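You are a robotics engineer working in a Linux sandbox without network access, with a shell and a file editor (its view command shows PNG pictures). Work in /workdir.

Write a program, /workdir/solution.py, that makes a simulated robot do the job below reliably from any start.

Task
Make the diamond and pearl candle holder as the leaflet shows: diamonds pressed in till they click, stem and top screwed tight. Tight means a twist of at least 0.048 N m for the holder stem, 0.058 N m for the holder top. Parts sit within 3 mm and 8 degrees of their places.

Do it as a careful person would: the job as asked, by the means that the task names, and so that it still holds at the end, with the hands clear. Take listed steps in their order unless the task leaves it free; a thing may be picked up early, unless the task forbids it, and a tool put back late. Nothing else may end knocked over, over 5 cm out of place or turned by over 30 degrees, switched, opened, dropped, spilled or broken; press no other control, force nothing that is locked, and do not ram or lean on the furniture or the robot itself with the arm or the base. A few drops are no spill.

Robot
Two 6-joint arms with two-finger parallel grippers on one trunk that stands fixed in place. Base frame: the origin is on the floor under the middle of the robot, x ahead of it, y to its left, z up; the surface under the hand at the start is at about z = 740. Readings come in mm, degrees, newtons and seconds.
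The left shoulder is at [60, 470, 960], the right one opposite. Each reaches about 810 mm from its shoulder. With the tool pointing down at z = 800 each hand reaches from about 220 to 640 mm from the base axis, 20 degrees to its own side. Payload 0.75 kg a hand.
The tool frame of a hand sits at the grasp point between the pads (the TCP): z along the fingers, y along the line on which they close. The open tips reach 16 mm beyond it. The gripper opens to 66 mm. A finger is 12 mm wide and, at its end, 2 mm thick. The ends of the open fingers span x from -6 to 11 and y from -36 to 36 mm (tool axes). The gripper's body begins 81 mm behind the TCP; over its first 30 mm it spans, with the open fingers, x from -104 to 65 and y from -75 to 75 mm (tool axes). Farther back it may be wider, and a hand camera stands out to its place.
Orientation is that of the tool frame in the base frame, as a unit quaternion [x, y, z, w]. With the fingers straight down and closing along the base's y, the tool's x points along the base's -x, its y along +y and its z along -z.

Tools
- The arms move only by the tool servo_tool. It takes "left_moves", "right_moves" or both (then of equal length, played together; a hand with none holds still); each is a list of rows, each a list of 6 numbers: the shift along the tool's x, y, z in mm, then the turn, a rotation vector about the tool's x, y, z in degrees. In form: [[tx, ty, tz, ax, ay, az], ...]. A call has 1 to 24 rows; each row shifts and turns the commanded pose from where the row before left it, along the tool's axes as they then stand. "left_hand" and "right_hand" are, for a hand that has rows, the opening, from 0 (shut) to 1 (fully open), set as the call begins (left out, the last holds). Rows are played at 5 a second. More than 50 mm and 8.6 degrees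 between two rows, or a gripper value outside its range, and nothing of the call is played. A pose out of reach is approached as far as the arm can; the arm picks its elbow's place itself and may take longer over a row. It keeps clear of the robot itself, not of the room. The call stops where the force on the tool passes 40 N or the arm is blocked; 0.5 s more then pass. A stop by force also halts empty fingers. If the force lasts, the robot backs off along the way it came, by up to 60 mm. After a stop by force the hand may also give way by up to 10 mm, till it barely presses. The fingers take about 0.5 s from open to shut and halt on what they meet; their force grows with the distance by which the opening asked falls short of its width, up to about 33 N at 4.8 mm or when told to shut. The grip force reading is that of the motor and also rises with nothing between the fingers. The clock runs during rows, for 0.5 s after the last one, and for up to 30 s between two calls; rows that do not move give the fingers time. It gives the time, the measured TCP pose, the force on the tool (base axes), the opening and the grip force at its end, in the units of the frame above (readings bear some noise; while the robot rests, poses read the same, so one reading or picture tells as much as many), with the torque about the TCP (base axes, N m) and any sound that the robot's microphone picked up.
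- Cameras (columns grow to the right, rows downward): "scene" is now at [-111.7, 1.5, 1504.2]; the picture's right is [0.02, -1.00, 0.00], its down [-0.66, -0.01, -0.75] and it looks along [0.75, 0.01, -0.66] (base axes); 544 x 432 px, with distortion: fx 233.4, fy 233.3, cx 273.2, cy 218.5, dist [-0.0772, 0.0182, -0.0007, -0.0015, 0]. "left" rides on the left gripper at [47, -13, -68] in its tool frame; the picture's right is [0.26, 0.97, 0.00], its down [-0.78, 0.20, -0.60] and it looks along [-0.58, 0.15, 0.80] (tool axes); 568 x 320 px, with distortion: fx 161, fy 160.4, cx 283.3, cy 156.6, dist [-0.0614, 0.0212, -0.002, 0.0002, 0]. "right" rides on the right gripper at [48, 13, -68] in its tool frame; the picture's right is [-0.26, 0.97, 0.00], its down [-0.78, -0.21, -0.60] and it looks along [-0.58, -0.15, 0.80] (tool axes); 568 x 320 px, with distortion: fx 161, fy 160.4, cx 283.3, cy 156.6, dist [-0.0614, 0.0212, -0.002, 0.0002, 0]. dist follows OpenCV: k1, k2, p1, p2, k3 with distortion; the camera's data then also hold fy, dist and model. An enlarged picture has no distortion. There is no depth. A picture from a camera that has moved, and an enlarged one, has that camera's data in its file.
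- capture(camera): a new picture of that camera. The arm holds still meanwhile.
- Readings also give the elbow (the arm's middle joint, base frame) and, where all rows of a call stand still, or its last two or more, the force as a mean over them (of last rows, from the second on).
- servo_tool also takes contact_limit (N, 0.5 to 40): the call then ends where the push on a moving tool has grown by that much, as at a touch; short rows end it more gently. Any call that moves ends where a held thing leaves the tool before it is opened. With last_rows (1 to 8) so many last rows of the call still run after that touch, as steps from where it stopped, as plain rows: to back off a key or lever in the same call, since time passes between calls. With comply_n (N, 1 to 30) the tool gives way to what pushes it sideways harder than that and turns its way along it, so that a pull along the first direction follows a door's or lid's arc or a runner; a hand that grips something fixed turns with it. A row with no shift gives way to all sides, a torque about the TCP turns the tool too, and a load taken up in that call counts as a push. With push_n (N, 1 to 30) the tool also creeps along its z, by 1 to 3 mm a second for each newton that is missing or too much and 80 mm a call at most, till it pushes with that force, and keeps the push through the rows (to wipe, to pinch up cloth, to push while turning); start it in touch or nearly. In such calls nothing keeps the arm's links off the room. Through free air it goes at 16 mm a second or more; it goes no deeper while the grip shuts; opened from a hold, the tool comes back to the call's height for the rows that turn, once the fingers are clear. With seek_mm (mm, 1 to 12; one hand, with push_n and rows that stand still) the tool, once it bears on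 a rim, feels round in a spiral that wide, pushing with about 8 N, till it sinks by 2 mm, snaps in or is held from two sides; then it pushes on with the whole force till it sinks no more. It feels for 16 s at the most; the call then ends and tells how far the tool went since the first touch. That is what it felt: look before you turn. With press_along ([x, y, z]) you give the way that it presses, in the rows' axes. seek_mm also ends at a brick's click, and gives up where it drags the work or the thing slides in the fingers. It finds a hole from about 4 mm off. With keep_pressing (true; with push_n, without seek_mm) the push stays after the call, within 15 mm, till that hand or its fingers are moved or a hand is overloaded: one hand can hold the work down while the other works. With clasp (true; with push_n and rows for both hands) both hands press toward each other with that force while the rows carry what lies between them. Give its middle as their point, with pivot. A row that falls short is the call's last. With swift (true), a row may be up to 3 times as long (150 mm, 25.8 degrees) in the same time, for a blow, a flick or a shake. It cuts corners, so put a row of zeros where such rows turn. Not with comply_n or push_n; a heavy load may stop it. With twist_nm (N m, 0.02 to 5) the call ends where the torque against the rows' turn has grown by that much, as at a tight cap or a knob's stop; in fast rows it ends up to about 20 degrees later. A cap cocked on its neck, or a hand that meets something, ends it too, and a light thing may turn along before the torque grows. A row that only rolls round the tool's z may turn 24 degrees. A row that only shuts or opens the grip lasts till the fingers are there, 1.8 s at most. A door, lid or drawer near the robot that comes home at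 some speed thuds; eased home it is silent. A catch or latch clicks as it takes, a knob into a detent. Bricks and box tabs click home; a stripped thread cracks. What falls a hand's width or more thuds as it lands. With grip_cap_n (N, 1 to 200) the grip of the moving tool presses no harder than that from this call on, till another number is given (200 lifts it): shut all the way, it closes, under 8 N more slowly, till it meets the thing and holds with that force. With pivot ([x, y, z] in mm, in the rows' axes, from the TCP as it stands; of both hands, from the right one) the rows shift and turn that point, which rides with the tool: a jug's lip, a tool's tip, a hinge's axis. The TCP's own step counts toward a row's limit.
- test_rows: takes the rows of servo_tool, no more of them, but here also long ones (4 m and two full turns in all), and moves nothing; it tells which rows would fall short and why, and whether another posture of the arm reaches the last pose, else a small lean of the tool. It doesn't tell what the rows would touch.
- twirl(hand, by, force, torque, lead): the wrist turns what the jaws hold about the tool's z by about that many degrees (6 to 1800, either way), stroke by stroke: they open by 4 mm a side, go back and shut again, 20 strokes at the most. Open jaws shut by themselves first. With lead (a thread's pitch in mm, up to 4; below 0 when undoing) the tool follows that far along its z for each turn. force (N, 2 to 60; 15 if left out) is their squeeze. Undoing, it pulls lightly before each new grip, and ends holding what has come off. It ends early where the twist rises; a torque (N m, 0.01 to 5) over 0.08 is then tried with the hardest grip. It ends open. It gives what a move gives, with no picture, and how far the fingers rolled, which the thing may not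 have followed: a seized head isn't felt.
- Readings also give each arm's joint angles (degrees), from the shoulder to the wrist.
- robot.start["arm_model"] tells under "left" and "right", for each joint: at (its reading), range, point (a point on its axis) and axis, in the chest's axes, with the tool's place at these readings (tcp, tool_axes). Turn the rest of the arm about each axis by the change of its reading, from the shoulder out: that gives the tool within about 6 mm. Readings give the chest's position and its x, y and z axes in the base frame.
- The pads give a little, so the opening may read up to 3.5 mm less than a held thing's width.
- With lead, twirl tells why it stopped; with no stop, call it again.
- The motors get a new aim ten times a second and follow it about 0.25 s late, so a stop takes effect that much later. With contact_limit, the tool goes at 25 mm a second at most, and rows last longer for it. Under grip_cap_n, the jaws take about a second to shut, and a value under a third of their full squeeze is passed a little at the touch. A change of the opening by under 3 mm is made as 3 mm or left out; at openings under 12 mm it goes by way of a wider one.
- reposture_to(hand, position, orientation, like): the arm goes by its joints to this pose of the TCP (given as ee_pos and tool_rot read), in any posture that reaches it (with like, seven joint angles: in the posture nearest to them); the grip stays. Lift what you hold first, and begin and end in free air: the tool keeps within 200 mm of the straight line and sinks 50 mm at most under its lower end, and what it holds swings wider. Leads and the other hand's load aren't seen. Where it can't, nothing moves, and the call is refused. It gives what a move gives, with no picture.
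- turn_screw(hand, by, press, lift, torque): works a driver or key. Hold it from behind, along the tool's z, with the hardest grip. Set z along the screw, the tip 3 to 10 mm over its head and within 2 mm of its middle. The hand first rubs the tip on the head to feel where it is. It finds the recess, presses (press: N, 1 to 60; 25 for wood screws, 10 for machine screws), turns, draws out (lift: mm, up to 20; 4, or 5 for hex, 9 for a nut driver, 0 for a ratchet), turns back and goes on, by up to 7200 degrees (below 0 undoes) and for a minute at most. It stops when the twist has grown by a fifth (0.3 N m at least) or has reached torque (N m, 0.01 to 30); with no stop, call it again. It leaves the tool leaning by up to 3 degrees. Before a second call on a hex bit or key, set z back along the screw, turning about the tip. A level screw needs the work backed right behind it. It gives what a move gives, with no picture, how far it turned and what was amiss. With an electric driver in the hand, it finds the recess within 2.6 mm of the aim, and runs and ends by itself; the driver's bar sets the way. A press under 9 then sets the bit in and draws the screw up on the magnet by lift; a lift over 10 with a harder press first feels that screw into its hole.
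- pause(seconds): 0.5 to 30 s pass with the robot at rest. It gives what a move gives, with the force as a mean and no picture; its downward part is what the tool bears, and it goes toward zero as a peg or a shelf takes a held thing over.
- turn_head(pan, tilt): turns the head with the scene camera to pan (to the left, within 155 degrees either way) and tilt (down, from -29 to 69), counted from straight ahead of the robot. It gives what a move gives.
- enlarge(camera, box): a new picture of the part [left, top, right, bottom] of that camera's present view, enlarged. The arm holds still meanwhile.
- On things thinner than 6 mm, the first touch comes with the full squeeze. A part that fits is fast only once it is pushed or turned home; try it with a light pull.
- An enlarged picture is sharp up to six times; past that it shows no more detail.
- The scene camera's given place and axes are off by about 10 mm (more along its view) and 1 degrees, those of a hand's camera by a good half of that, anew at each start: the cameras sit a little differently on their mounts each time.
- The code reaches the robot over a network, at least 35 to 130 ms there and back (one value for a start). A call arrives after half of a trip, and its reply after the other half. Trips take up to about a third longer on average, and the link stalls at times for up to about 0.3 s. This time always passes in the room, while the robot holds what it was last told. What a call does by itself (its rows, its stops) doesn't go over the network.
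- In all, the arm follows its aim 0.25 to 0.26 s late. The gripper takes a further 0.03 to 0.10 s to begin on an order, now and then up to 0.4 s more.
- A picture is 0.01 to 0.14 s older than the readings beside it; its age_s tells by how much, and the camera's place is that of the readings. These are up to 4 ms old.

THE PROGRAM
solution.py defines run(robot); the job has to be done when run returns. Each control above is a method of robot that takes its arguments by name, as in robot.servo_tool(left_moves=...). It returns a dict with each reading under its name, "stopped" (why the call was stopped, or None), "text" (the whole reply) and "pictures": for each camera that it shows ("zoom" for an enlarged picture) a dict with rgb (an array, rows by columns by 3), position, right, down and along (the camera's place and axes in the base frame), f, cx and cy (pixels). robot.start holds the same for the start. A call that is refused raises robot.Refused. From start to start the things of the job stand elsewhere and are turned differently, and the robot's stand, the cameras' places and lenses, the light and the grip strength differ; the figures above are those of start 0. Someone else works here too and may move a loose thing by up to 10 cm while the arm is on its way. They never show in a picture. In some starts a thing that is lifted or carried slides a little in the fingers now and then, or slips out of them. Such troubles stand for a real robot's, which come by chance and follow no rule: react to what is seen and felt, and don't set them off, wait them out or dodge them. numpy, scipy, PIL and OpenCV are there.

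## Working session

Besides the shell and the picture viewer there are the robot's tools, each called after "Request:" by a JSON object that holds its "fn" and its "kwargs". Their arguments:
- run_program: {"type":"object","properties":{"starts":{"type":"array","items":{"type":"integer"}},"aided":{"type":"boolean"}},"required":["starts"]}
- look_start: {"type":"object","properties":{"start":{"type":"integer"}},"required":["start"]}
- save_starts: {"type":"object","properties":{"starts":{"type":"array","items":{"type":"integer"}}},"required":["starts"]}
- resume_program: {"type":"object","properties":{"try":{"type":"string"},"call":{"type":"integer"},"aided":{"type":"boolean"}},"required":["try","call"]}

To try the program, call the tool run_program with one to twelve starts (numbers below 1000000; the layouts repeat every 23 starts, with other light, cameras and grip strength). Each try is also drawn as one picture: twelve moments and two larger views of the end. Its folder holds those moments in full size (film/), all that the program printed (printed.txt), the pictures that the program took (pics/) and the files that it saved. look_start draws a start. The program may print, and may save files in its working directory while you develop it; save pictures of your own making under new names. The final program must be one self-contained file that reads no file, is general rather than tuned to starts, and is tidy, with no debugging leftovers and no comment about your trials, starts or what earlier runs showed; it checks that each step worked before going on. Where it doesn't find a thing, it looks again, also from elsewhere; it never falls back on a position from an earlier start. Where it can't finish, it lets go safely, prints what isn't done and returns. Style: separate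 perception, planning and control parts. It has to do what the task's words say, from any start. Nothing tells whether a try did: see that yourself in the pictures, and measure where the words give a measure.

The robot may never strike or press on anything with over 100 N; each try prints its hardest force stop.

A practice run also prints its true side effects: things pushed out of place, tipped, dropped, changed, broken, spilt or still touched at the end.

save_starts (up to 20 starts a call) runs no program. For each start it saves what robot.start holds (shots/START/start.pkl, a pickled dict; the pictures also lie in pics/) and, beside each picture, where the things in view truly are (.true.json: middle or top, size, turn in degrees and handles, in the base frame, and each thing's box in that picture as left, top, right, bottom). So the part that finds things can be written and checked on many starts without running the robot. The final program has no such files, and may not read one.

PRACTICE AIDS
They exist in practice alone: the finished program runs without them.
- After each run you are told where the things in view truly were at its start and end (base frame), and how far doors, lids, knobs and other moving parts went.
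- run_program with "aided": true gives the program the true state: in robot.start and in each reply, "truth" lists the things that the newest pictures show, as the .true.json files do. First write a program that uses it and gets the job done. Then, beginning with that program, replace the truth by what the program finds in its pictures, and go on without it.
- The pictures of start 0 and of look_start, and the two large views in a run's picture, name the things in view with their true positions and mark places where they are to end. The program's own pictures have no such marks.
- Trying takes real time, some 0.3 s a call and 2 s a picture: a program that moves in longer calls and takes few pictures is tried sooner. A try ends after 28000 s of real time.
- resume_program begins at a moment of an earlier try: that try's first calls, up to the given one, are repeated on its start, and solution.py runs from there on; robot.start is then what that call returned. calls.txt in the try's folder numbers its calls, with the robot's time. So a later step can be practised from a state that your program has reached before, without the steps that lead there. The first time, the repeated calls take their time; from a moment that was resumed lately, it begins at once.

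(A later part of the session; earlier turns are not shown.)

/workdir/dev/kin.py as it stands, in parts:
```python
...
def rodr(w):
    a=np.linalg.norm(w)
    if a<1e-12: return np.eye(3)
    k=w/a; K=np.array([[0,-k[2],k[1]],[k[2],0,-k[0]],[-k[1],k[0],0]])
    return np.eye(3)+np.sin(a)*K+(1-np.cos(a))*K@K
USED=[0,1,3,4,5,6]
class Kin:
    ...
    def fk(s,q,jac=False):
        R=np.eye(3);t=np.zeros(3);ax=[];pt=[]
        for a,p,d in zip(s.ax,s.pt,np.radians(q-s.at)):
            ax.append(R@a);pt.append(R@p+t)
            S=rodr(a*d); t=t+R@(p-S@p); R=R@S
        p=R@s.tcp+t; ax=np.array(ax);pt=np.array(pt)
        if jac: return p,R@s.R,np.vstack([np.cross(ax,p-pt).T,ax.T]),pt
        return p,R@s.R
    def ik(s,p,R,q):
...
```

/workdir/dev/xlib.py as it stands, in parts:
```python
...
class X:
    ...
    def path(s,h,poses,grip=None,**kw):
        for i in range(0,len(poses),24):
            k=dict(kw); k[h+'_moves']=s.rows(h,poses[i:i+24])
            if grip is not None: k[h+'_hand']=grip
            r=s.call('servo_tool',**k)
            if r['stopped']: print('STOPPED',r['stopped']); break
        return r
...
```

Request:
{"fn": "run_program", "kwargs": {"starts": [2,7], "aided": true}}

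```text
start 2: the program ran to its end; ended at 276 s after 179 calls; force stops 0; side effects: none; picture: runs/005_start2/film.png
truly, at the start (base frame, mm): holder foot middle [556.0, -10.0, 749.0], turned 133.0 degrees; large white pearl middle [495.0, -126.0, 751.0], turned 15.0 degrees; large pink pearl middle [600.0, -304.0, 762.0], turned 150.0 degrees; large white pearl middle [443.0, -329.0, 762.0], turned -2.0 degrees; pearl band middle [531.0, -312.0, 759.0], turned 88.0 degrees; votive candle middle [510.0, -379.0, 767.0], turned -112.0 degrees; large diamond middle [518.0, 331.0, 750.0], turned 153.0 degrees; large diamond middle [465.0, 170.0, 761.0], turned -90.0 degrees; large diamond middle [465.0, 118.0, 761.0], turned -90.0 degrees; large diamond middle [533.0, 278.0, 750.0], turned -50.0 degrees; large diamond middle [382.0, 137.0, 750.0], turned 90.0 degrees; large diamond middle [515.0, 118.0, 761.0], turned -90.0 degrees; holder stem middle [575.0, 170.0, 793.0], turned -90.0 degrees; holder top middle [593.0, -195.0, 776.0], turned -90.0 degrees; pearl stand middle [535.0, -250.0, 750.0], turned -90.0 degrees; diamond stand middle [520.0, 170.0, 747.0], turned -90.0 degrees
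truly, at the end (base frame, mm): holder foot middle [556.0, -10.0, 749.0], turned 133.0 degrees; large white pearl middle [495.0, -126.0, 751.0], turned 15.0 degrees; large pink pearl middle [600.0, -304.0, 762.0], turned 150.0 degrees; large white pearl middle [443.0, -329.0, 762.0], turned -2.0 degrees; pearl band middle [531.0, -312.0, 759.0], turned 88.0 degrees; votive candle middle [510.0, -379.0, 767.0], turned -112.0 degrees; large diamond middle [518.0, 331.0, 750.0], turned 153.0 degrees; large diamond middle [465.0, 170.0, 761.0], turned -90.0 degrees; large diamond middle [465.0, 118.0, 761.0], turned -90.0 degrees; large diamond middle [533.0, 278.0, 750.0], turned -50.0 degrees; large diamond middle [382.0, 137.0, 750.0], turned 90.0 degrees; large diamond middle [515.0, 118.0, 761.0], turned -90.0 degrees; holder stem middle [575.0, 170.0, 793.0], turned -90.0 degrees; holder top middle [593.0, -195.0, 776.0], turned -90.0 degrees; pearl stand middle [535.0, -250.0, 750.0], turned -90.0 degrees; diamond stand middle [520.0, 170.0, 747.0], turned -90.0 degrees
 [17.8, 33.7, 0.0, 76.2, 13.9, 65.2, 11.3] gap 66.1 0.0
   dither right t 235.4 [ 536.4 -271.1  875. ] err [-2.83  1.59 -3.73] [0.38 0.49 0.25] F [-1.4, -0.9, -0.6] q [17.8, 34.0, 0.0, 76.7, 13.8, 65.1, 11.2] gap 66.1 0.1
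   pause  right t 238.0 [ 536.5 -271.1  875.1] err [-2.73  1.59 -3.63] [0.38 0.49 0.25] F [-1.8, -0.3, -0.6] q [17.8, 34.0, 0.0, 76.7, 13.8, 65.1, 11.2] gap 66.1 0.1
 right t 240.5 [ 543.3 -271.7  884.2] err [-2.48 -0.42 -0.47] [0.39 0.19 0.16] F [-10.6, -3.4, -1.0] q [18.2, 36.3, 0.0, 70.4, 11.5, 71.2, 41.4] gap 66.1 0.0
 right t 242.8 [ 518.7 -252.1  928.4] err [ -0.25   1.74 -10.03] [0.01 1.13 0.12] F [12.5, 4.7, 0.2] q [24.1, 28.6, 0.0, 74.4, 3.4, 71.3, 43.9] gap 66.1 0.0
   dither right t 246.1 [ 515.2 -253.3  930.1] err [-3.75  0.54 -8.33] [0.12 1.2  0.49] F [0.6, 0.1, -2.2] q [24.1, 27.7, 0.0, 75.6, 3.6, 71.0, 43.3] gap 66.1 0.1
   pause  right t 248.7 [ 515.6 -253.   930.7] err [-3.35  0.84 -7.73] [0.21 1.07 0.49] F [-0.3, 0.8, -1.4] q [24.1, 27.7, 0.0, 75.5, 3.6, 71.0, 43.3] gap 66.1 0.1
 right t 251.2 [ 553.3 -243.2  869.7] err [-2.4  -0.84  0.92] [ 0.3   0.25 -0.29] F [-14.2, -6.7, -1.0] q [23.9, 48.9, 0.0, 49.6, 2.3, 87.0, 18.6] gap 66.1 0.0
 right t 253.5 [ 547.4 -244.4  905.5] err [ -1.9    1.46 -14.37] [-0.41  1.65  0.22] F [5.9, 2.8, -2.0] q [23.2, 46.8, 0.0, 46.7, 4.5, 92.9, 7.8] gap 66.1 0.1
   dither right t 256.7 [ 546.8 -244.4  907. ] err [ -2.5    1.46 -12.87] [-0.13  1.33  0.43] F [16.0, 6.2, 0.3] q [23.1, 46.3, 0.0, 47.4, 4.6, 92.4, 7.5] gap 66.1 0.0
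   pause  right t 259.3 [ 546.8 -244.6  907.5] err [ -2.5    1.26 -12.37] [-0.12  1.22  0.31] F [13.8, 5.7, -0.4] q [23.1, 46.2, 0.0, 47.5, 4.6, 92.4, 7.5] gap 66.1 0.0
 right t 262.4 [ 514.4 -200.7  915. ] err [-2.29 -0.8  -9.93] [-0.12  1.25  0.5 ] F [-1.1, 0.1, -3.4] q [35.8, 39.6, 0.0, 59.0, -13.7, 83.8, 72.9] gap 66.1 0.1
 right t 265.3 [ 488.1 -208.2  924.1] err [-0.74 -1.06 -9.83] [-0.43  0.97 -0.06] F [10.3, 8.1, 0.1] q [37.1, 29.1, 0.0, 75.6, -15.0, 72.7, 39.9] gap 66.1 0.1
   dither right t 268.6 [ 486.6 -208.4  925.5] err [-2.24 -1.26 -8.43] [-0.46  0.87  0.17] F [3.9, 2.8, -1.5] q [37.2, 28.6, 0.0, 76.0, -15.0, 72.4, 40.0] gap 66.1 0.1
   pause  right t 271.1 [ 486.6 -208.2  926. ] err [-2.24 -1.06 -7.93] [-0.33  0.75  0.08] F [4.4, 2.3, -1.4] q [37.2, 28.6, 0.0, 76.0, -15.1, 72.4, 40.0] gap 66.1 0.0
 right t 273.4 [ 502.5 -252.5  879.4] err [-2.79 -0.1  -8.56] [-0.48  1.11  0.23] F [10.0, 5.2, -1.7] q [27.0, 24.6, 0.0, 92.0, -2.8, 50.2, 21.6] gap 66.1 0.2

start 7: the program ran to its end; ended at 270 s after 179 calls; force stops 0; side effects: none; picture: runs/005_start7/film.png
truly, at the start (base frame, mm): holder foot middle [504.0, -50.0, 749.0], turned -90.0 degrees; large white pearl middle [465.0, -158.0, 762.0], turned 127.0 degrees; large pink pearl middle [520.0, -259.0, 762.0], turned 60.0 degrees; large white pearl middle [452.0, -254.0, 762.0], turned 163.0 degrees; pearl band middle [604.0, -348.0, 759.0], turned -104.0 degrees; votive candle middle [454.0, -396.0, 758.0], turned -179.0 degrees; large diamond middle [438.0, 306.0, 750.0], turned 150.0 degrees; large diamond middle [410.0, 149.0, 753.0], turned -149.0 degrees; large diamond middle [465.0, 118.0, 761.0], turned -90.0 degrees; large diamond middle [486.0, 312.0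, 750.0], turned 67.0 degrees; large diamond middle [515.0, 170.0, 761.0], turned -90.0 degrees; large diamond middle [543.0, 47.0, 750.0], turned 117.0 degrees; holder stem middle [575.0, 170.0, 793.0], turned -90.0 degrees; holder top middle [535.0, -154.0, 776.0], turned 155.0 degrees; diamond stand middle [520.0, 170.0, 747.0], turned -90.0 degrees; pearl stand middle [535.0, -250.0, 750.0], turned -90.0 degrees
truly, at the end (base frame, mm): holder foot middle [504.0, -50.0, 749.0], turned -90.0 degrees; large white pearl middle [465.0, -158.0, 762.0], turned 127.0 degrees; large pink pearl middle [520.0, -259.0, 762.0], turned 60.0 degrees; large white pearl middle [452.0, -254.0, 762.0], turned 163.0 degrees; pearl band middle [604.0, -348.0, 759.0], turned -104.0 degrees; votive candle middle [454.0, -396.0, 758.0], turned -179.0 degrees; large diamond middle [438.0, 306.0, 750.0], turned 150.0 degrees; large diamond middle [410.0, 149.0, 753.0], turned -149.0 degrees; large diamond middle [465.0, 118.0, 761.0], turned -90.0 degrees; large diamond middle [486.0, 312.0, 750.0], turned 67.0 degrees; large diamond middle [515.0, 170.0, 761.0], turned -90.0 degrees; large diamond middle [543.0, 47.0, 750.0], turned 117.0 degrees; holder stem middle [575.0, 170.0, 793.0], turned -90.0 degrees; holder top middle [535.0, -154.0, 776.0], turned 155.0 degrees; pearl stand middle [535.0, -250.0, 750.0], turned -90.0 degrees; diamond stand middle [520.0, 170.0, 747.0], turned -90.0 degrees
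, 0.8] q [17.7, 33.5, 0.0, 76.5, 13.8, 65.2, 11.2] gap 66.0 0.1
   dither right t 230.9 [ 536.8 -272.3  876.2] err [-2.43  0.39 -2.53] [0.27 0.61 0.15] F [-4.0, -1.3, -0.7] q [17.7, 34.0, 0.0, 76.4, 13.7, 65.5, 11.2] gap 66.0 0.0
   pause  right t 233.5 [ 537.1 -272.2  876.4] err [-2.13  0.49 -2.33] [0.27 0.6  0.26] F [-2.6, -0.3, -0.2] q [17.7, 34.0, 0.0, 76.4, 13.7, 65.5, 11.2] gap 66.0 0.0
 right t 235.9 [ 543.7 -270.6  884.6] err [-2.08  0.68 -0.07] [0.4  0.18 0.27] F [-11.4, -3.6, -0.6] q [18.2, 36.4, 0.0, 70.2, 11.5, 71.3, 41.5] gap 66.0 0.0
 right t 238.1 [ 518.5 -253.1  928.9] err [-0.45  0.74 -9.53] [0.08 0.98 0.48] F [12.7, 5.9, 0.0] q [24.0, 28.3, 0.0, 74.9, 3.5, 71.0, 43.3] gap 66.0 0.0
   dither right t 241.3 [ 515.8 -254.4  928.7] err [-3.15 -0.56 -9.73] [0.02 1.23 0.24] F [-1.7, -1.5, -3.9] q [24.1, 27.9, 0.0, 75.5, 3.4, 71.0, 43.6] gap 66.0 0.1
   pause  right t 243.9 [ 516.1 -254.1  929.8] err [-2.85 -0.26 -8.63] [0.   1.12 0.23] F [-0.7, -0.5, -2.9] q [24.1, 27.9, 0.0, 75.4, 3.4, 71.0, 43.6] gap 66.0 0.0
 right t 246.3 [ 553.6 -242.5  869.5] err [-2.1  -0.14  0.72] [ 0.53  0.26 -0.41] F [-15.0, -6.6, -0.7] q [23.8, 49.0, 0.0, 49.4, 2.5, 87.0, 18.7] gap 66.0 0.1
 right t 248.4 [ 545.9 -245.8  906.6] err [ -3.4    0.06 -13.27] [-0.29  1.55  0.1 ] F [9.6, 4.7, -2.3] q [23.1, 46.0, 0.0, 47.9, 4.6, 92.3, 7.7] gap 66.0 0.0
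   dither right t 251.6 [ 548.3 -245.1  910.5] err [-1.    0.76 -9.37] [0.07 0.67 0.18] F [11.5, 4.7, 0.8] q [23.1, 45.8, 0.0, 47.5, 4.6, 92.1, 7.6] gap 66.0 0.1
   pause  right t 254.1 [ 548.2 -245.1  910.8] err [-1.1   0.76 -9.07] [0.07 0.67 0.18] F [10.1, 4.5, -0.6] q [23.1, 45.8, 0.0, 47.6, 4.6, 92.1, 7.6] gap 66.0 0.0
 right t 257.1 [ 514.4 -199.5  915.8] err [-2.29  0.4  -9.13] [-0.01  0.85  0.55] F [-1.3, -1.3, -2.2] q [35.9, 39.4, 0.0, 59.1, -13.8, 83.6, 73.0] gap 66.0 0.0
 right t 259.8 [ 487.7 -206.6  924.6] err [-1.14  0.54 -9.33] [-0.32  0.97 -0.05] F [11.0, 7.4, 0.6] q [37.2, 29.1, 0.0, 75.4, -14.9, 72.7, 40.1] gap 66.0 0.1
   dither right t 262.9 [ 485.7 -206.6  927.4] err [-3.14  0.54 -6.53] [-0.46  0.87  0.17] F [-0.9, -0.5, -2.9] q [37.4, 28.6, 0.0, 75.7, -15.0, 72.9, 39.9] gap 66.0 0.1
   pause  right t 265.5 [ 485.9 -206.6  928. ] err [-2.94  0.54 -5.93] [-0.34  0.88  0.19] F [-0.4, -1.3, -1.7] q [37.4, 28.6, 0.0, 75.6, -15.0, 72.9, 39.9] gap 66.0 0.0
 right t 267.7 [ 504.3 -251.1  881.3] err [-0.99  1.3  -6.66] [-0.22  0.9   0.03] F [9.7, 5.6, -1.9] q [27.1, 24.7, 0.0, 91.5, -2.8, 50.4, 21.8] gap 66.0 0.0
```

```bash
cd /workdir; cat > /tmp/s.py <<'E'
import sys; sys.path.insert(0,'/workdir/dev')
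from kin import *; import pickle
np.set_printoptions(precision=2,suppress=True,linewidth=200)
for run in ('005_start2','005_start7'):
  L=pickle.load(open(f'runs/{run}/log.pkl','rb'))
  for h in('left','right'):
    K=Kin(L[0][2]['arm_model'][h]); D=[]
    for i,(n,kw,r,c) in enumerate(L):
        if n=='pause' and ((h=='left')==(r['time']<140)) and r['time']>5:
            q0=np.array(r[h+'_joint angles'])[USED]
            q=K.ik(np.array(r[h+'_ee_pos']),Rot.from_quat(r[h+'_tool_rot']).as_matrix(),q0)
            qc=K.ik(*c[h],q0); p,R,J,pt=K.fk(q,True)
            F=np.array(r.get(h+'_mean force',r[h+'_force'])); tau=J[:3].T@F/1000+J[3:].T@np.array(r[h+'_wrist_torque'])
            D.append(np.r_[qc-q,tau,kw['seconds'],(pt[2]-pt[1])[:2]@(pt[2]-pt[1])[:2],np.linalg.norm((pt[4]-pt[1])[:2]),np.linalg.norm((pt[4]-pt[2])[:2]),q])
    D=np.array(D)
    if run=='005_start2' and h=='left': print(D[:,:13])
    for j in range(6):
        A=np.c_[D[:,6+j],np.ones(len(D))]; c,*_=np.linalg.lstsq(A,D[:,j],rcond=None)
        print(run,h,j,'deg/Nm, off',c,'res',np.std(A@c-D[:,j]).round(3),'std e',D[:,j].std().round(2),'tau max',abs(D[:,6+j]).max().round(2))
E
python3 /tmp/s.py
```

```text
[[-0.29 -0.28  0.35 -0.09 -0.27 -0.55  0.21  1.42  3.51  0.11  2.75 -0.02  0.5 ]
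 [ 0.02 -1.2   0.74 -0.15 -0.47 -0.24  0.    1.31  0.77 -0.08 -0.02 -0.01  2.  ]
 [-0.11 -0.41  1.8  -0.2  -1.14 -0.17 -0.04 -1.54 -1.04 -0.07 -0.08  0.01  0.5 ]
 [-0.24 -0.03  0.34  0.15 -0.26 -0.19  0.01  1.34  3.39  0.1   2.62 -0.01  0.5 ]
 [-0.11 -1.02  1.   -0.14 -0.8  -0.03  0.14  1.47  1.94  0.04  1.11 -0.01  2.  ]
 [-0.03 -1.75  0.87 -0.08 -0.49 -0.16  0.09 -0.82 -3.87  0.01 -3.29  0.02  0.5 ]
 [-0.09 -0.72  0.95 -0.18 -0.66  0.39  0.19  0.39  0.66  0.    0.36 -0.04  0.5 ]
 [ 0.09 -0.72  0.35 -0.12 -0.16 -0.05 -0.1   0.49 -0.02 -0.03 -0.3  -0.01  2.  ]
 [ 0.09 -1.45  0.58  0.04 -0.12 -0.41 -0.35  0.03 -2.74 -0.02 -2.67  0.07  0.5 ]
 [ 0.23 -0.89 -0.03 -0.45  0.01  0.35 -0.17 -0.33 -3.01 -0.02 -2.21  0.04  0.5 ]
 [ 0.06 -0.78  0.39 -0.03 -0.62 -0.3  -0.03  0.51  0.09 -0.01 -0.1   0.03  2.  ]
 [-0.21 -0.17  0.42 -0.09 -0.27 -0.51  0.32  0.99  2.29  0.04  1.69  0.02  0.5 ]
 [ 0.34 -1.18  0.29 -0.37 -0.33  0.45 -0.22  0.28 -2.87 -0.05 -2.08  0.02  0.5 ]
 [ 0.05 -0.95  0.13 -0.11 -0.26  0.27  0.01  0.84 -0.64  0.04 -0.78  0.02  2.  ]
 [-0.05 -0.89 -0.15 -0.3   0.03 -0.02 -0.09  0.89 -1.13  0.05 -1.31  0.04  0.5 ]
 [ 0.07  0.27 -0.01 -0.23 -0.09 -0.21 -0.4   1.27  3.27  0.1   2.37  0.03  0.5 ]
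 [ 0.07 -0.9   0.06 -0.24 -0.02  0.05  0.15  0.5  -0.63 -0.02 -0.9   0.01  2.  ]
 [-0.12 -1.24  0.23 -0.21 -0.27  0.08  0.21  1.43  0.06 -0.07 -0.69 -0.06  0.5 ]
 [ 0.28 -0.81 -1.05 -0.64  0.58  0.41 -0.15  2.34  0.93  0.01 -0.39 -0.01  0.5 ]
 [ 0.09 -0.68  0.05 -0.16 -0.27  0.09  0.17  1.61  1.55  0.    0.43 -0.03  2.  ]
 [-0.13 -1.11  0.32 -0.2  -0.25 -0.03  0.04  0.84 -1.71 -0.1  -1.74 -0.04  0.5 ]
 [ 0.09  0.95 -1.23 -0.38  0.69 -0.19 -0.27  1.39  3.43  0.15  2.4   0.02  0.5 ]
 [ 0.1  -0.27  0.45 -0.35 -0.4   0.24  0.2  -0.67 -0.69 -0.03 -0.25 -0.01  2.  ]
 [ 0.25 -1.25  0.24 -0.4   0.01  0.    0.18  0.01 -3.07 -0.08 -2.19  0.02  0.5 ]
 [ 0.24 -1.16  0.41 -0.27 -0.45 -0.03 -0.13  0.08 -2.94  0.03 -2.04 -0.05  0.5 ]
 [ 0.05 -0.74  0.18 -0.09 -0.32  0.07 -0.12  0.89 -0.09 -0.08 -0.41  0.    2.  ]
 [-0.04  0.24 -0.31 -0.26  0.04  0.17  0.62  0.86  3.01 -0.29  2.03 -0.03  0.5 ]
 [ 0.24  0.01  0.16 -0.57 -0.24  0.33  0.24  0.62  2.41 -0.05  1.78  0.02  0.5 ]
 [ 0.15 -0.01 -0.09 -0.33  0.15  0.26 -0.01 -0.09  0.47  0.05  0.4   0.02  2.  ]
 [ 0.16 -1.05  0.02 -0.52  0.04  0.06  0.54 -0.08 -3.31 -0.02 -2.73  0.07  0.5 ]
 [-0.04  0.    0.19 -0.23  0.08  0.14 -0.01 -0.27  0.39 -0.11  0.39 -0.04  0.5 ]
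 [-0.04 -0.02 -0.   -0.25 -0.02  0.03  0.02  1.29  2.99  0.09  2.03  0.05  2.  ]
 [ 0.13 -1.18 -0.05 -0.3  -0.   -0.24 -0.05  1.13 -0.55  0.05 -1.21  0.02  0.5 ]]
005_start2 left 0 deg/Nm, off [-0.2   0.05] res 0.145 std e 0.15 tau max 0.62
005_start2 left 1 deg/Nm, off [ 0.13 -0.73] res 0.577 std e 0.59 tau max 2.34
005_start2 left 2 deg/Nm, off [-0.06  0.24] res 0.51 std e 0.53 tau max 3.87
005_start2 left 3 deg/Nm, off [ 0.24 -0.23] res 0.165 std e 0.17 tau max 0.29
005_start2 left 4 deg/Nm, off [ 0.02 -0.2 ] res 0.344 std e 0.35 tau max 3.29
005_start2 left 5 deg/Nm, off [-1.24  0.01] res 0.252 std e 0.26 tau max 0.07
005_start2 right 0 deg/Nm, off [-0.05  0.06] res 0.113 std e 0.11 tau max 1.73
005_start2 right 1 deg/Nm, off [ 0.03 -0.5 ] res 0.708 std e 0.71 tau max 2.53
005_start2 right 2 deg/Nm, off [-0.14 -0.37] res 0.353 std e 0.5 tau max 4.02
005_start2 right 3 deg/Nm, off [-0.03 -0.53] res 0.158 std e 0.16 tau max 0.47
005_start2 right 4 deg/Nm, off [0.07 0.13] res 0.274 std e 0.31 tau max 3.14
005_start2 right 5 deg/Nm, off [-1.45  0.29] res 0.253 std e 0.26 tau max 0.06
005_start7 left 0 deg/Nm, off [-0.09  0.03] res 0.129 std e 0.13 tau max 0.78
005_start7 left 1 deg/Nm, off [ 0.12 -0.71] res 0.595 std e 0.61 tau max 2.14
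005_start7 left 2 deg/Nm, off [-0.09  0.18] res 0.431 std e 0.49 tau max 4.07
005_start7 left 3 deg/Nm, off [ 0.45 -0.22] res 0.147 std e 0.15 tau max 0.22
005_start7 left 4 deg/Nm, off [ 0.05 -0.23] res 0.34 std e 0.35 tau max 3.42
005_start7 left 5 deg/Nm, off [-1.3   0.03] res 0.208 std e 0.21 tau max 0.06
005_start7 right 0 deg/Nm, off [-0.06  0.02] res 0.088 std e 0.09 tau max 1.24
005_start7 right 1 deg/Nm, off [ 0.11 -0.44] res 0.568 std e 0.58 tau max 2.31
005_start7 right 2 deg/Nm, off [-0.1  -0.36] res 0.334 std e 0.42 tau max 4.03
005_start7 right 3 deg/Nm, off [-0.4 -0.5] res 0.137 std e 0.14 tau max 0.34
005_start7 right 4 deg/Nm, off [0.03 0.16] res 0.268 std e 0.27 tau max 3.21
005_start7 right 5 deg/Nm, off [-0.93  0.24] res 0.265 std e 0.27 tau max 0.06
```

```bash
cd /workdir; cat > dev/cam.py <<'E'
import numpy as np, cv2, json, glob
from kin import rodr
from scipy import ndimage as ndi
class Pic:
    def __init__(s,path):
        j=json.load(open(path[:-4]+'.json')); s.j=j; s.bgr=cv2.imread(path); s.path=path
        s.g=cv2.cvtColor(s.bgr,cv2.COLOR_BGR2GRAY).astype(np.float32)
        s.t=np.array(j['position']); R=np.array([j['right'],j['down'],j['along']]).T
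        u,_,v=np.linalg.svd(R); s.R=u@v
        s.f=np.array([j['f'],j.get('fy',j['f'])]); s.c=np.array([j['cx'],j['cy']]); s.d=j.get('dist',[0]*5)
    def proj(s,P,R=None,t=None):
        R=s.R if R is None else R; t=s.t if t is None else t
        v=(np.asarray(P,float)-t)@R; x,y=v[...,0]/v[...,2],v[...,1]/v[...,2]
        k1,k2,p1,p2,k3=s.d; r=x*x+y*y; k=1+k1*r+k2*r*r+k3*r**3
        return np.stack([x*k+2*p1*x*y+p2*(r+2*x*x),y*k+p1*(r+2*y*y)+2*p2*x*y],-1)*s.f+s.c
def samp(g,uv): return ndi.map_coordinates(g,[uv[...,1],uv[...,0]],order=1,mode='nearest')
E
cat > /tmp/v.py <<'E'
import sys; sys.path.insert(0,'/workdir/dev')
from cam import *
ims=[]
for f in sorted(glob.glob('runs/005_start2/pics/*_left.png'))[1:7]+sorted(glob.glob('runs/005_start2/pics/*_right.png'))[1:7]:
    p=Pic(f); c,a,b,z=((520,170),85,80,755) if 'left' in f else ((535,-250),100,100,752)
    P=np.array([[c[0]+i*a,c[1]+j*b,z] for i,j in((1,1),(1,-1),(-1,-1),(-1,1))])
    Q=np.vstack([np.linspace(P[k],P[(k+1)%4],20) for k in range(4)])
    for u in p.proj(Q): cv2.circle(p.bgr,tuple(int(v) for v in u),1,(0,0,255),-1)
    ims.append(p.bgr)
cv2.imwrite('/tmp/m.png',np.vstack([np.hstack(ims[i*3:i*3+3]) for i in range(4)]))
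E
python3 /tmp/v.py
```

```text
(no output)
```

View /tmp/m.png

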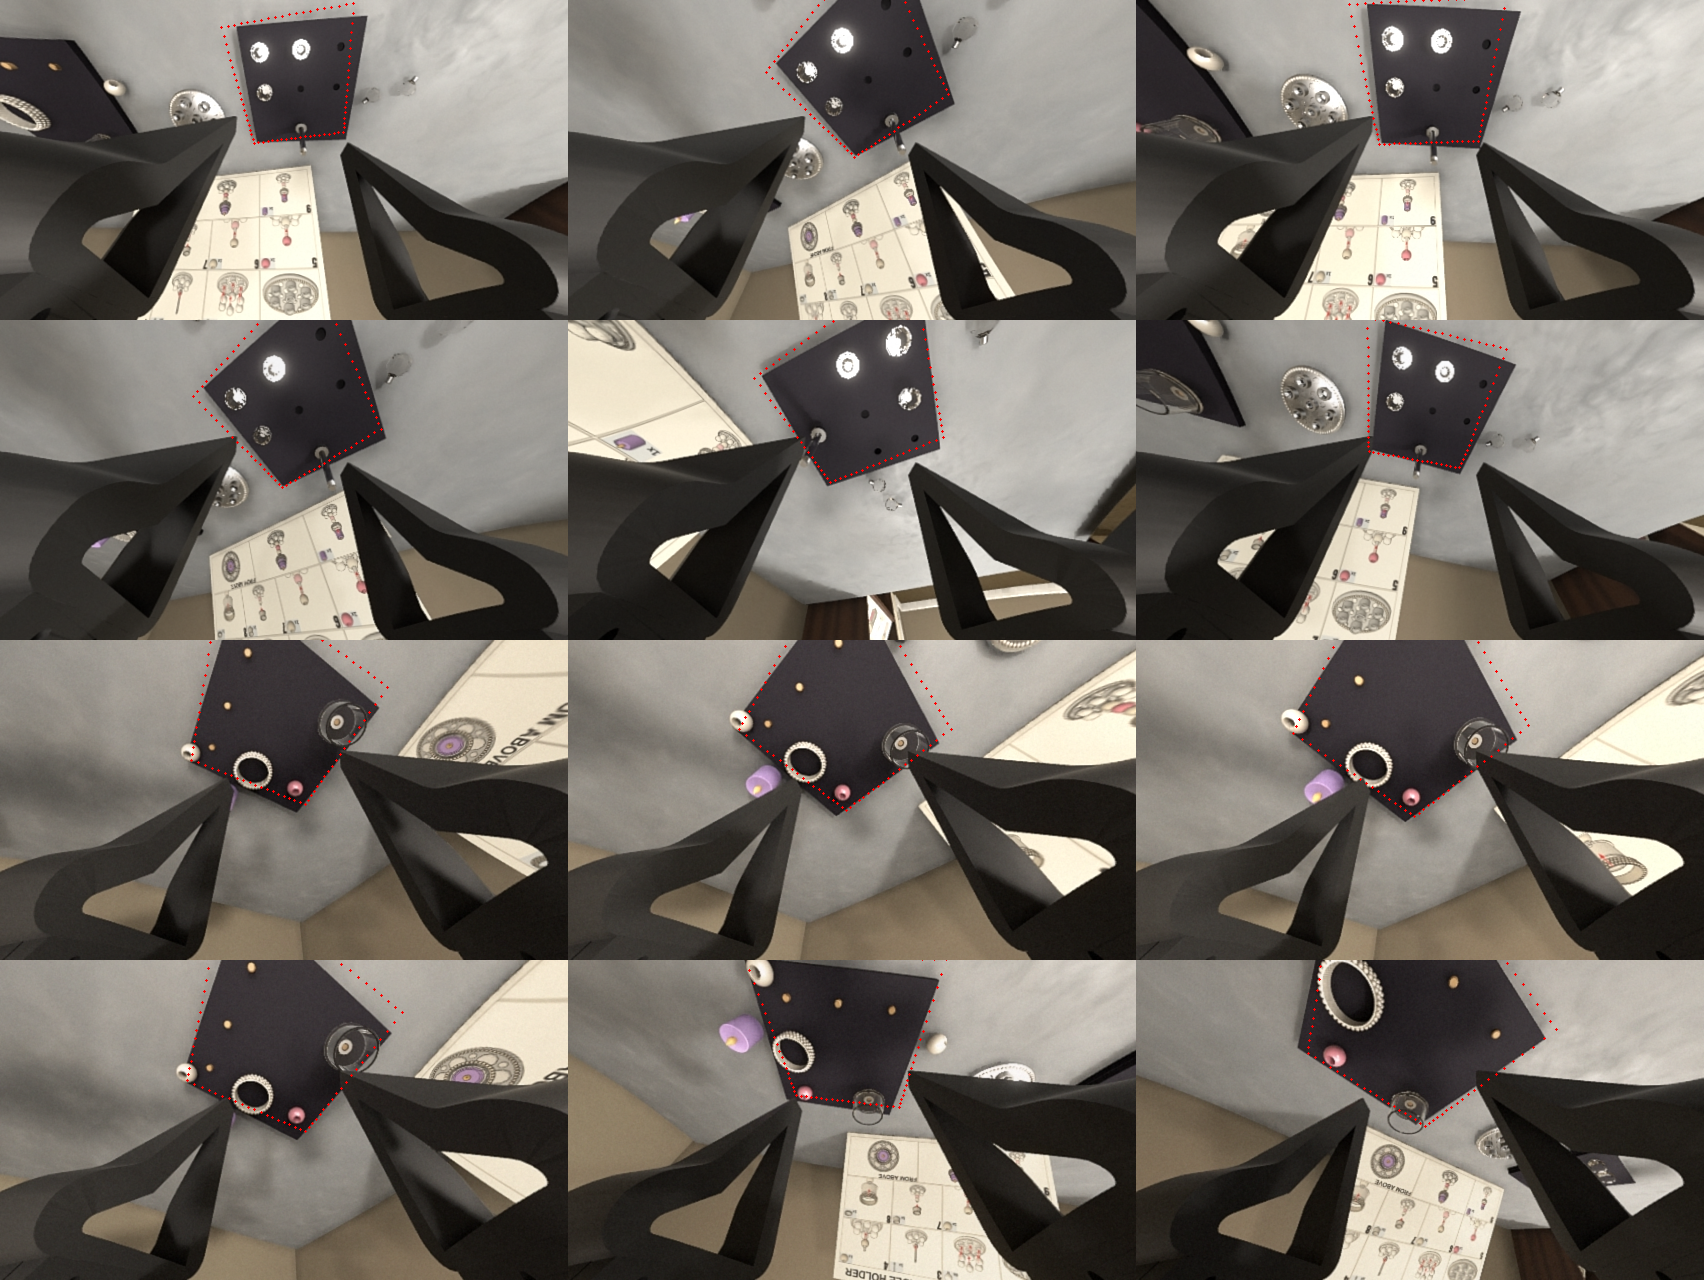

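```bash
cd /workdir; cat > dev/fitcal.py <<'E'
import sys; sys.path.insert(0,'/workdir/dev')
from cam import *; from kin import *; import pickle
from scipy.optimize import least_squares
np.set_printoptions(precision=2,suppress=True,linewidth=200)
def edges(c,a,b,z,eye):
    P=np.array([[c[0]+i*a,c[1]+j*b,z] for i,j in((1,1),(1,-1),(-1,-1),(-1,1))]); out=[];tan=[]
    for k in range(4):
        A,B=P[k].copy(),P[(k+1)%4].copy(); n=(A+B)/2-[c[0],c[1],z]
        if (eye-A)@n>0: A[2]=B[2]=740
        out.append(np.linspace(A,B,44)[2:-2]); tan.append(np.tile(n/np.linalg.norm(n),(40,1)))
    return np.vstack(out),np.vstack(tan)
def search(p,R,t,geo,mask,rad):
    P,N=edges(*geo,t); u=p.proj(P,R,t); T=np.cross(N,[0,0,1]); d=p.proj(P+T*.1,R,t)-u; d/=np.linalg.norm(d,axis=1)[:,None]
    n=np.c_[d[:,1],-d[:,0]]; n*=np.sign(((p.proj(P+N*.1,R,t)-u)*n).sum(1))[:,None]
    s=np.arange(-rad-2,rad+2.01,.25); uv=u[:,None]+s[None,:,None]*n[:,None]
    g=ndi.gaussian_filter1d(samp(p.g,uv),3,axis=1,order=1)*4
    g[samp(mask,uv)>0]=0; g[(uv[...,0]<2)|(uv[...,1]<2)|(uv[...,0]>565)|(uv[...,1]>317)]=0
    k=g.argmax(1); ok=(k>4)&(k<len(s)-5); k=k.clip(1,len(s)-2); i=np.arange(len(k))
    a,b,c=g[i,k-1],g[i,k],g[i,k+1]; ok&=(b>6)&(a>0)&(c>0)
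    o=s[k]+.25*.5*(a-c)/(a-2*b+c-1e-9)
    return P[ok],(u+o[:,None]*n)[ok],n[ok]
def load(run,h):
    L=pickle.load(open(f'runs/{run}/log.pkl','rb')); K=Kin(L[0][2]['arm_model'][h])
    fs=sorted(glob.glob(f'runs/{run}/pics/*_{h}.png'))[1:]; out=[]; last=None
    for n,kw,r,c in L:
        if h+'_ee_pos' in r: last=r
        if n=='capture' and kw['camera']==h:
            p=Pic(fs[len(out)]); p.p=np.array(last[h+'_ee_pos']); p.Rt=Rot.from_quat(last[h+'_tool_rot']).as_matrix()
            p.q=K.ik(p.p,p.Rt,np.array(last[h+'_joint angles'])[USED]); p.F=np.array(last[h+'_force']); out.append(p)
    return K,out
if __name__=='__main__':
  res={}
  for run in sys.argv[1:]:
    for h in('left','right'):
        K,ps=load(run,h); geo=((520,170),85,80,755) if h=='left' else ((535,-250),100,100,752)
        m=np.percentile([p.g for p in ps],85,axis=0); mask=ndi.binary_dilation((m<100)&(np.arange(320)[:,None]>110),iterations=5).astype(np.float32)
        x=np.zeros(6)
        for rad in(25,15,8):
            ob=[search(p,p.R@rodr(x[:3]),p.t+p.R@x[3:],geo,mask,rad) for p in ps]
            f=lambda x:np.concatenate([((p.proj(P,p.R@rodr(x[:3]),p.t+p.R@x[3:])-u)*n).sum(1) for p,(P,u,n) in zip(ps,ob)])
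            x=least_squares(f,x,loss='cauchy',f_scale=rad/6).x
        print(run,h,'const cam-frame fit',np.degrees(x[:3]),x[3:],'med res',np.median(abs(f(x))))
        for p in ps:
            y=x.copy()
            for rad in(8,4,2,2):
                P,u,n=search(p,p.R@rodr(y[:3]),p.t+p.R@y[3:],geo,mask,rad)
                f=lambda y:np.r_[((p.proj(P,p.R@rodr(y[:3]),p.t+p.R@y[3:])-u)*n).sum(1),(y-x)*[3,3,3,.01,.01,.01]]
                y=least_squares(f,y,loss='cauchy',f_scale=rad/8).x
            p.ob=(P,u,n); R=p.R@rodr(y[:3]); t=p.t+p.R@y[3:]
            dR=R@p.R.T; tcp=t+dR@(p.p-p.t)
            if run==sys.argv[1]: print(len(P),np.median(abs(f(y))).round(2),'rot world',Rot.from_matrix(dR).as_rotvec(True),'tool',p.Rt.T@Rot.from_matrix(dR).as_rotvec(True),'dtcp',tcp-p.p,'q',p.q.round())
            p.bgr=p.g=None
        res[run,h]=(K,ps)
  pickle.dump(res,open('/tmp/cal.pkl','wb'))
E
python3 dev/fitcal.py 005_start2 005_start7
```

```text
005_start2 left const cam-frame fit [ 0.7   1.1  -5.43] [-4.05  1.   -2.01] med res 1.2550234979961767
112 0.06 rot world [-2.48  0.43  4.42] tool [ 2.47 -0.57 -4.41] dtcp [-3.49 -3.09  1.43] q [35. 43. 48.  0. 90. 12.]
89 0.04 rot world [-2.69  0.34  4.75] tool [ 1.8  -2.02 -4.76] dtcp [-5.08 -1.81  0.99] q [ 34.  45.  51.   0.  84. -21.]
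136 0.06 rot world [-2.58  0.59  4.7 ] tool [ 2.63 -0.18 -4.7 ] dtcp [-2.12 -2.86  1.08] q [34. 45. 49. -0. 86. 17.]
135 0.05 rot world [-2.53  0.32  4.86] tool [ 1.91 -1.84 -4.8 ] dtcp [-4.86 -2.53  1.14] q [ 34.  46.  52.   0.  84. -18.]
130 0.07 rot world [-2.07  1.47  4.85] tool [ 0.31  2.46 -4.88] dtcp [ 3.79 -2.36  1.24] q [33. 46. 53.  1. 81. 81.]
114 0.07 rot world [-2.49  0.8   4.85] tool [ 2.39  0.34 -4.95] dtcp [-1.23 -3.53  2.14] q [33. 38. 59.  2. 80. 28.]
121 0.05 rot world [-2.53  0.86  5.4 ] tool [ 1.99  0.5  -5.67] dtcp [-0.38 -3.09  1.58] q [34. 37. 69. -1. 67. 32.]
84 0.05 rot world [-2.74  0.72  4.75] tool [ 0.71 -3.05 -4.56] dtcp [-4.44 -0.47  2.9 ] q [ 29.  42.  51.   7.  88. -53.]
116 0.05 rot world [-2.49  1.65  5.59] tool [ 0.59  1.65 -6.09] dtcp [ 3.08 -2.22  2.37] q [34. 30. 81. -2. 57. 66.]
108 0.05 rot world [-2.76  1.2   5.46] tool [ 1.76  0.36 -5.98] dtcp [-0.05 -2.54  2.81] q [33. 24. 85.  3. 58. 34.]
65 0.06 rot world [-3.04  7.8   4.86] tool [ 8.3  -2.46 -4.34] dtcp [19.21  7.22  6.02] q [ 38.  41.  54.  -6.  85. -49.]
118 0.05 rot world [-2.55  0.85  5.44] tool [ 2.19 -0.32 -5.65] dtcp [-0.76 -2.98  2.65] q [31. 36. 72.  5. 66. 18.]
122 0.06 rot world [-2.34  1.62  5.18] tool [ 0.07  2.13 -5.51] dtcp [ 3.32 -2.22  1.65] q [34. 33. 71. -1. 68. 85.]
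127 0.05 rot world [-2.7   0.91  5.55] tool [ 1.87 -0.12 -5.95] dtcp [-0.99 -2.8   1.89] q [33. 30. 79.  1. 60. 23.]
116 0.06 rot world [-2.54  0.41  4.64] tool [ 2.2  -0.18 -4.83] dtcp [-3.8  -3.15 -0.49] q [39. 39. 57. -6. 82. 16.]
103 0.05 rot world [-3.14  0.4   5.24] tool [ 1.5  -1.39 -5.77] dtcp [-5.98 -1.02 -1.35] q [ 40.  29.  79.  -9.  63. -13.]
99 0.05 rot world [-2.79  0.81  5.62] tool [ 1.33 -1.73 -5.94] dtcp [-2.88 -2.41  3.01] q [ 29.  26.  83.   8.  59. -17.]
79 0.06 rot world [-2.71  0.93  5.54] tool [ 0.24 -3.09 -5.41] dtcp [-3.29 -0.8   4.65] q [ 24.  37.  69.  17.  71. -55.]
130 0.05 rot world [-2.23  1.65  4.97] tool [ 1.68  1.74 -5.15] dtcp [ 4.08 -2.83  4.13] q [26. 38. 61. 11. 76. 55.]
134 0.06 rot world [-2.94  0.18  4.88] tool [ 2.07 -0.8  -5.25] dtcp [-5.63 -0.98 -2.79] q [ 43.  40.  65. -14.  74.  -0.]
129 0.04 rot world [-2.14  1.37  5.03] tool [ 1.04  2.   -5.16] dtcp [ 3.17 -3.23  1.92] q [32. 42. 58.  1. 77. 65.]
135 0.06 rot world [-2.38  0.6   4.95] tool [ 2.33 -0.25 -5.  ] dtcp [-2.35 -3.79  1.4 ] q [34. 41. 58.  0. 80. 16.]
005_start2 right const cam-frame fit [ 3.89  3.48 -2.96] [ 2.35 11.25  0.8 ] med res 2.6475471437592164
116 0.06 rot world [4.54 0.81 5.4 ] tool [-2.27  4.   -5.41] dtcp [ 0.28 -2.15  2.47] q [25. 39. 60.  1. 81. 74.]
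102 0.08 rot world [4.42 0.84 5.36] tool [-3.34  2.95 -5.39] dtcp [ 0.31 -1.74  2.57] q [25. 40. 60.  1. 81. 55.]
104 0.1 rot world [4.28 0.71 5.13] tool [-3.25  2.9  -5.12] dtcp [ 0.21 -1.99  2.24] q [25. 41. 62.  1. 77. 56.]
110 0.09 rot world [5.1  1.02 5.19] tool [-2.6   4.32 -5.34] dtcp [ 0.69 -3.34  2.77] q [25. 41. 59.  1. 81. 72.]
107 0.09 rot world [2.02 2.99 4.53] tool [-3.65  1.3  -4.31] dtcp [-2.29 -2.7  -0.82] q [ 38.  27.  83. -19.  66.  30.]
82 0.08 rot world [1.97 1.5  4.1 ] tool [-2.88 -1.46 -3.54] dtcp [-0.45 -2.44  0.7 ] q [ 32.  29.  87. -12.  54. -13.]
112 0.06 rot world [ 5.29 -2.92  4.47] tool [-4.03  2.06 -6.  ] dtcp [ 3.81 -2.3   6.89] q [10. 43. 58. 24. 85. 44.]
92 0.08 rot world [4.33 1.74 4.9 ] tool [-3.04 -3.27 -5.08] dtcp [-0.33 -0.53  1.23] q [ 29.  44.  62.  -5.  78. -34.]
86 0.08 rot world [ 5.56 -0.78  5.05] tool [-4.87 -1.07 -5.67] dtcp [ 2.81 -2.54  4.18] q [19. 42. 61. 11. 81.  3.]
137 0.06 rot world [ 6.11 -4.44  3.3 ] tool [-3.93  3.03 -6.59] dtcp [ 5.22 -4.38  7.76] q [ 3. 53. 49. 34. 92. 55.]
75 0.08 rot world [ 3.77 -0.56  4.24] tool [-3.87 -1.35 -3.97] dtcp [ 2.27 -3.27  3.54] q [22. 33. 81.  7. 59. -0.]
74 0.06 rot world [3.17 0.71 4.43] tool [-3.66  0.92 -3.99] dtcp [ 1.58 -2.04  1.92] q [26. 32. 81. -1. 60. 27.]
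67 0.1 rot world [ 5.27 -0.94  5.17] tool [-2.3  -3.7  -6.03] dtcp [-1.11  1.24  3.98] q [ 21.  50.  49.   8.  89. -32.]
78 0.05 rot world [3.45 3.   5.73] tool [-1.63  4.16 -5.82] dtcp [-2.34 -2.58 -0.26] q [ 36.  40.  54. -13.  88.  81.]
66 0.08 rot world [ 4.87 -1.36  4.38] tool [-4.96 -0.41 -4.46] dtcp [ 4.68 -4.91  3.91] q [18. 34. 76. 14. 65. 11.]
94 0.08 rot world [ 4.04 -1.01  4.69] tool [-3.57  1.7  -4.87] dtcp [ 2.42 -0.93  4.4 ] q [18. 36. 71. 11. 71. 42.]
94 0.05 rot world [3.13 0.29 5.14] tool [-2.98  1.92 -4.87] dtcp [1.18 1.   2.68] q [24. 29. 75.  3. 71. 44.]
83 0.08 rot world [5.68 0.88 5.41] tool [-5.14  0.42 -5.98] dtcp [ 1.38 -2.67  2.28] q [24. 49. 49.  2. 87. 19.]
105 0.16 rot world [9.17 4.1  7.42] tool [-8.97  2.03 -8.45] dtcp [ 16.09 -11.24  -2.15] q [23. 47. 47.  5. 93.  8.]
93 0.06 rot world [3.65 3.22 5.41] tool [-2.28  4.12 -5.55] dtcp [-1.67 -3.36  0.2 ] q [ 36.  40.  59. -14.  84.  73.]
89 0.07 rot world [2.63 2.72 4.96] tool [-3.63  1.84 -4.73] dtcp [-2.47 -2.26 -0.52] q [ 37.  29.  76. -15.  73.  40.]
70 0.13 rot world [ 0.57 -2.71  2.33] tool [-0.77 -2.66 -2.33] dtcp [-9.73  4.33 -1.68] q [27. 25. 92. -3. 50. 22.]
005_start7 left const cam-frame fit [-4.28  1.27  2.77] [-13.12 -12.72   6.06] med res 2.3793107397268347
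005_start7 right const cam-frame fit [ 2.33 -5.04  0.31] [20.66 -1.86  8.97] med res 2.3400802996809804
```

```bash
cd /workdir; cat > dev/fit2.py <<'E'
import sys; sys.path.insert(0,'/workdir/dev')
from fitcal import *
res=pickle.load(open('/tmp/cal.pkl','rb'))
def model(K,p,x):
    a,A,J,pt=K.fk(p.q,True); ax=J[3:].T
    # gravity torque (unit-ish) : masses at elbow, wrist, hand
    cs=[(1,(pt[1]+pt[2])/2,.8),(2,(pt[2]+pt[4])/2,.9),(5,pt[4]*.55+a*.45,.9)]
    tau=np.array([sum(m*np.cross(c-pt[j],[0,0,-9.8])@ax[j]/1000 for k,c,m in cs if k>=j) for j in range(6)])
    q=p.q+x[0:6]+np.r_[0,x[6],x[7],x[8],x[9],0]*tau
    b,B=K.fk(q)
    Rc=A.T@p.R; tc=A.T@(p.t-a)
    dR=B@A.T
    B=rodr(np.radians(x[22:25]))@B@rodr(np.radians(x[25:28]))
    b=b+x[16:19]+(b-a)*x[19]
    return B@Rc@rodr(np.radians(x[10:13])),b+B@(tc+x[13:16])
sets={'joint+mount':list(range(6))+list(range(10,16)),'+sag':list(range(16)),'+base':list(range(19)),'+scale':list(range(20)),'+worldrot':list(range(19))+[22,23,24]}
for key,(K,ps) in res.items():
    good=ps
    for nm,idx in sets.items():
        def full(y): x=np.zeros(28); x[idx]=y; return x
        def rs(y,ps): 
            x=full(y); return [((p.proj(p.ob[0],*model(K,p,x))-p.ob[1])*p.ob[2]).sum(1) for p in ps]
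        f=lambda y:np.r_[np.concatenate(rs(y,ps)),y*.02]
        y=least_squares(f,np.zeros(len(idx)),loss='soft_l1',f_scale=1).x
        y=least_squares(f,y,loss='cauchy',f_scale=.3).x
        x=full(y); e=[np.median(abs(r)) for r in rs(y,ps)]
        print(key,nm,'med',np.median(e).round(3),'off',x[:6],'sag',x[6:10],'mount',x[10:16],'base',x[16:20],x[22:25])
    print(np.array(e))
E
python3 dev/fit2.py
```

```text
('005_start2', 'left') joint+mount med 0.127 off [-1.26 -0.18  0.23  3.16 -0.28 -3.31] sag [0. 0. 0. 0.] mount [ -0.86   4.25  -4.82   0.05 -11.63   0.44] base [0. 0. 0. 0.] [0. 0. 0.]
('005_start2', 'left') +sag med 0.103 off [-1.22 -1.87  1.47  3.1  -0.73 -7.25] sag [ 0.08 -0.07  0.75  0.05] mount [ -0.52   6.8   -7.91  -3.36 -14.96   4.59] base [0. 0. 0. 0.] [0. 0. 0.]
('005_start2', 'left') +base med 0.096 off [-1.21 -1.01  1.21  3.12 -0.63  2.47] sag [ 0.03 -0.18  0.    0.11] mount [-0.52  1.01 -0.12  0.38 -7.32  2.38] base [-2.03  1.62 -1.59  0.  ] [0. 0. 0.]
('005_start2', 'left') +scale med 0.095 off [-1.01 -0.8   1.05  2.99 -0.67  2.18] sag [ 0.02 -0.16 -0.06  0.12] mount [-0.48  1.27 -0.57  0.11 -7.44  2.42] base [-1.72  2.87 -1.23  0.11] [0. 0. 0.]
('005_start2', 'left') +worldrot med 0.091 off [-1.1  -1.05  1.78  3.09 -0.76  6.72] sag [ 0.03 -0.35 -0.1   0.35] mount [-0.52 -1.57  3.21  1.62 -3.46  3.19] base [-2.46  2.69 -1.75  0.  ] [0.21 0.21 0.08]
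[0.08 0.14 0.12 0.08 0.09 0.09 0.1  0.09 0.07 0.12 0.09 0.11 0.12 0.08 0.11 0.09 0.07 0.14 0.1  0.08 0.11 0.08]
('005_start2', 'right') joint+mount med 0.192 off [ -1.47   0.06  -0.08   4.12  -0.17 -21.34] sag [0. 0. 0. 0.] mount [-0.1  -8.04 11.23 -4.19  9.51 -1.94] base [0. 0. 0. 0.] [0. 0. 0.]
('005_start2', 'right') +sag med 0.122 off [-1.5  -1.11  0.97  4.15 -0.57  5.27] sag [ 0.07 -0.09  0.36 -0.5 ] mount [  0.03   7.78 -10.22   0.66 -11.77  -0.37] base [0. 0. 0. 0.] [0. 0. 0.]
('005_start2', 'right') +base med 0.108 off [-1.2  -0.74  1.03  4.14 -0.55  6.27] sag [ 0.03 -0.23 -0.12 -0.23] mount [  0.17   8.05 -10.85  -0.08 -11.81  -0.57] base [-1.89 -3.79 -1.98  0.  ] [0. 0. 0.]
('005_start2', 'right') +scale med 0.103 off [-1.19 -0.83  1.11  4.36 -0.56  5.4 ] sag [ 0.04 -0.23 -0.18 -0.43] mount [  0.06   7.51 -10.23   0.33 -10.83  -1.18] base [-0.95 -4.45 -2.4  -0.12] [0. 0. 0.]
('005_start2', 'right') +worldrot med 0.103 off [-1.05 -0.62  0.64  3.9  -0.45  7.73] sag [ 0.03 -0.11  0.09 -0.31] mount [  0.08   9.05 -12.2    0.34 -13.13  -0.89] base [-0.62 -4.55 -1.21  0.  ] [ 0.47 -0.04 -0.41]
[0.09 0.11 0.17 0.1  0.17 0.08 0.12 0.07 0.11 0.08 0.09 0.18 0.11 0.07 0.08 0.1  0.07 0.12 0.13 0.14 0.08 0.2 ]
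('005_start7', 'left') joint+mount med 0.1 off [ 2.19  0.48 -0.55 -4.68 -0.94 -0.85] sag [0. 0. 0. 0.] mount [-0.51  0.52 -1.9  -9.32 -1.86  7.74] base [0. 0. 0. 0.] [0. 0. 0.]
('005_start7', 'left') +sag med 0.1 off [ 2.19 -0.94 -0.64 -4.62 -1.32  3.43] sag [0.05 0.25 0.87 0.09] mount [-0.24 -1.94  1.61 -9.44  0.79 12.03] base [0. 0. 0. 0.] [0. 0. 0.]
('005_start7', 'left') +base med 0.092 off [ 1.85 -0.6  -0.71 -4.65 -1.26  3.79] sag [0.03 0.18 0.48 0.12] mount [-0.15 -2.33  2.2  -9.64  1.18 10.8 ] base [-3.1  -1.92 -1.73  0.  ] [0. 0. 0.]
('005_start7', 'left') +scale med 0.092 off [ 2.05 -0.53 -0.83 -4.73 -1.25  2.58] sag [0.03 0.2  0.36 0.01] mount [-0.15 -1.5   1.03 -9.95  0.37  9.92] base [-2.13 -0.92 -1.95 -0.05] [0. 0. 0.]
('005_start7', 'left') +worldrot med 0.094 off [ 1.63 -0.86 -0.17 -4.58 -1.13  3.68] sag [0.05 0.01 0.23 0.1 ] mount [-0.19 -2.24  2.15 -9.49  0.91  9.83] base [-4.03 -3.23 -4.58  0.  ] [ 0.08  0.13 -0.23]
[0.09 0.13 0.07 0.11 0.11 0.08 0.08 0.13 0.13 0.13 0.1  0.09 0.12 0.08 0.07 0.09 0.1  0.09 0.07 0.27 0.07 0.08]
('005_start7', 'right') joint+mount med 0.209 off [ -1.24  -0.52   0.14   2.2    1.3  -20.8 ] sag [0. 0. 0. 0.] mount [  0.61 -13.36  17.31 -13.91  18.41  12.24] base [0. 0. 0. 0.] [0. 0. 0.]
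('005_start7', 'right') +sag med 0.152 off [-1.17  0.28  0.41  2.19  1.64 -1.15] sag [-0.02 -0.24 -0.48  0.24] mount [ 0.41 -1.69  1.62 -4.93  5.11  9.79] base [0. 0. 0. 0.] [0. 0. 0.]
('005_start7', 'right') +base med 0.157 off [-0.96 -0.35  0.67  2.21  1.68  0.92] sag [ 0.02 -0.21 -0.33  0.03] mount [ 0.35 -0.47  0.19 -4.03  3.3   9.17] base [ 2.73 -0.99 -1.15  0.  ] [0. 0. 0.]
('005_start7', 'right') +scale med 0.155 off [-0.9  -0.45  0.66  2.1   1.61  7.82] sag [ 0.03 -0.21 -0.28  0.11] mount [ 0.43  3.59 -5.29 -2.85 -2.07  9.13] base [ 2.67 -0.43 -1.78  0.17] [0. 0. 0.]
('005_start7', 'right') +worldrot med 0.144 off [-1.02 -0.73  1.39  2.31  1.62  3.07] sag [ 0.03 -0.41 -0.64  0.07] mount [ 0.33  0.76 -1.46 -3.46  1.71  9.4 ] base [ 1.74 -0.98 -3.72  0.  ] [-0.3   0.28  0.19]
[0.18 0.14 0.13 0.21 0.12 0.2  0.14 0.12 0.14 0.1  0.21 0.29 0.1  0.2  0.12 0.1  0.21 0.12 0.25 0.28 0.14 2.88]
```

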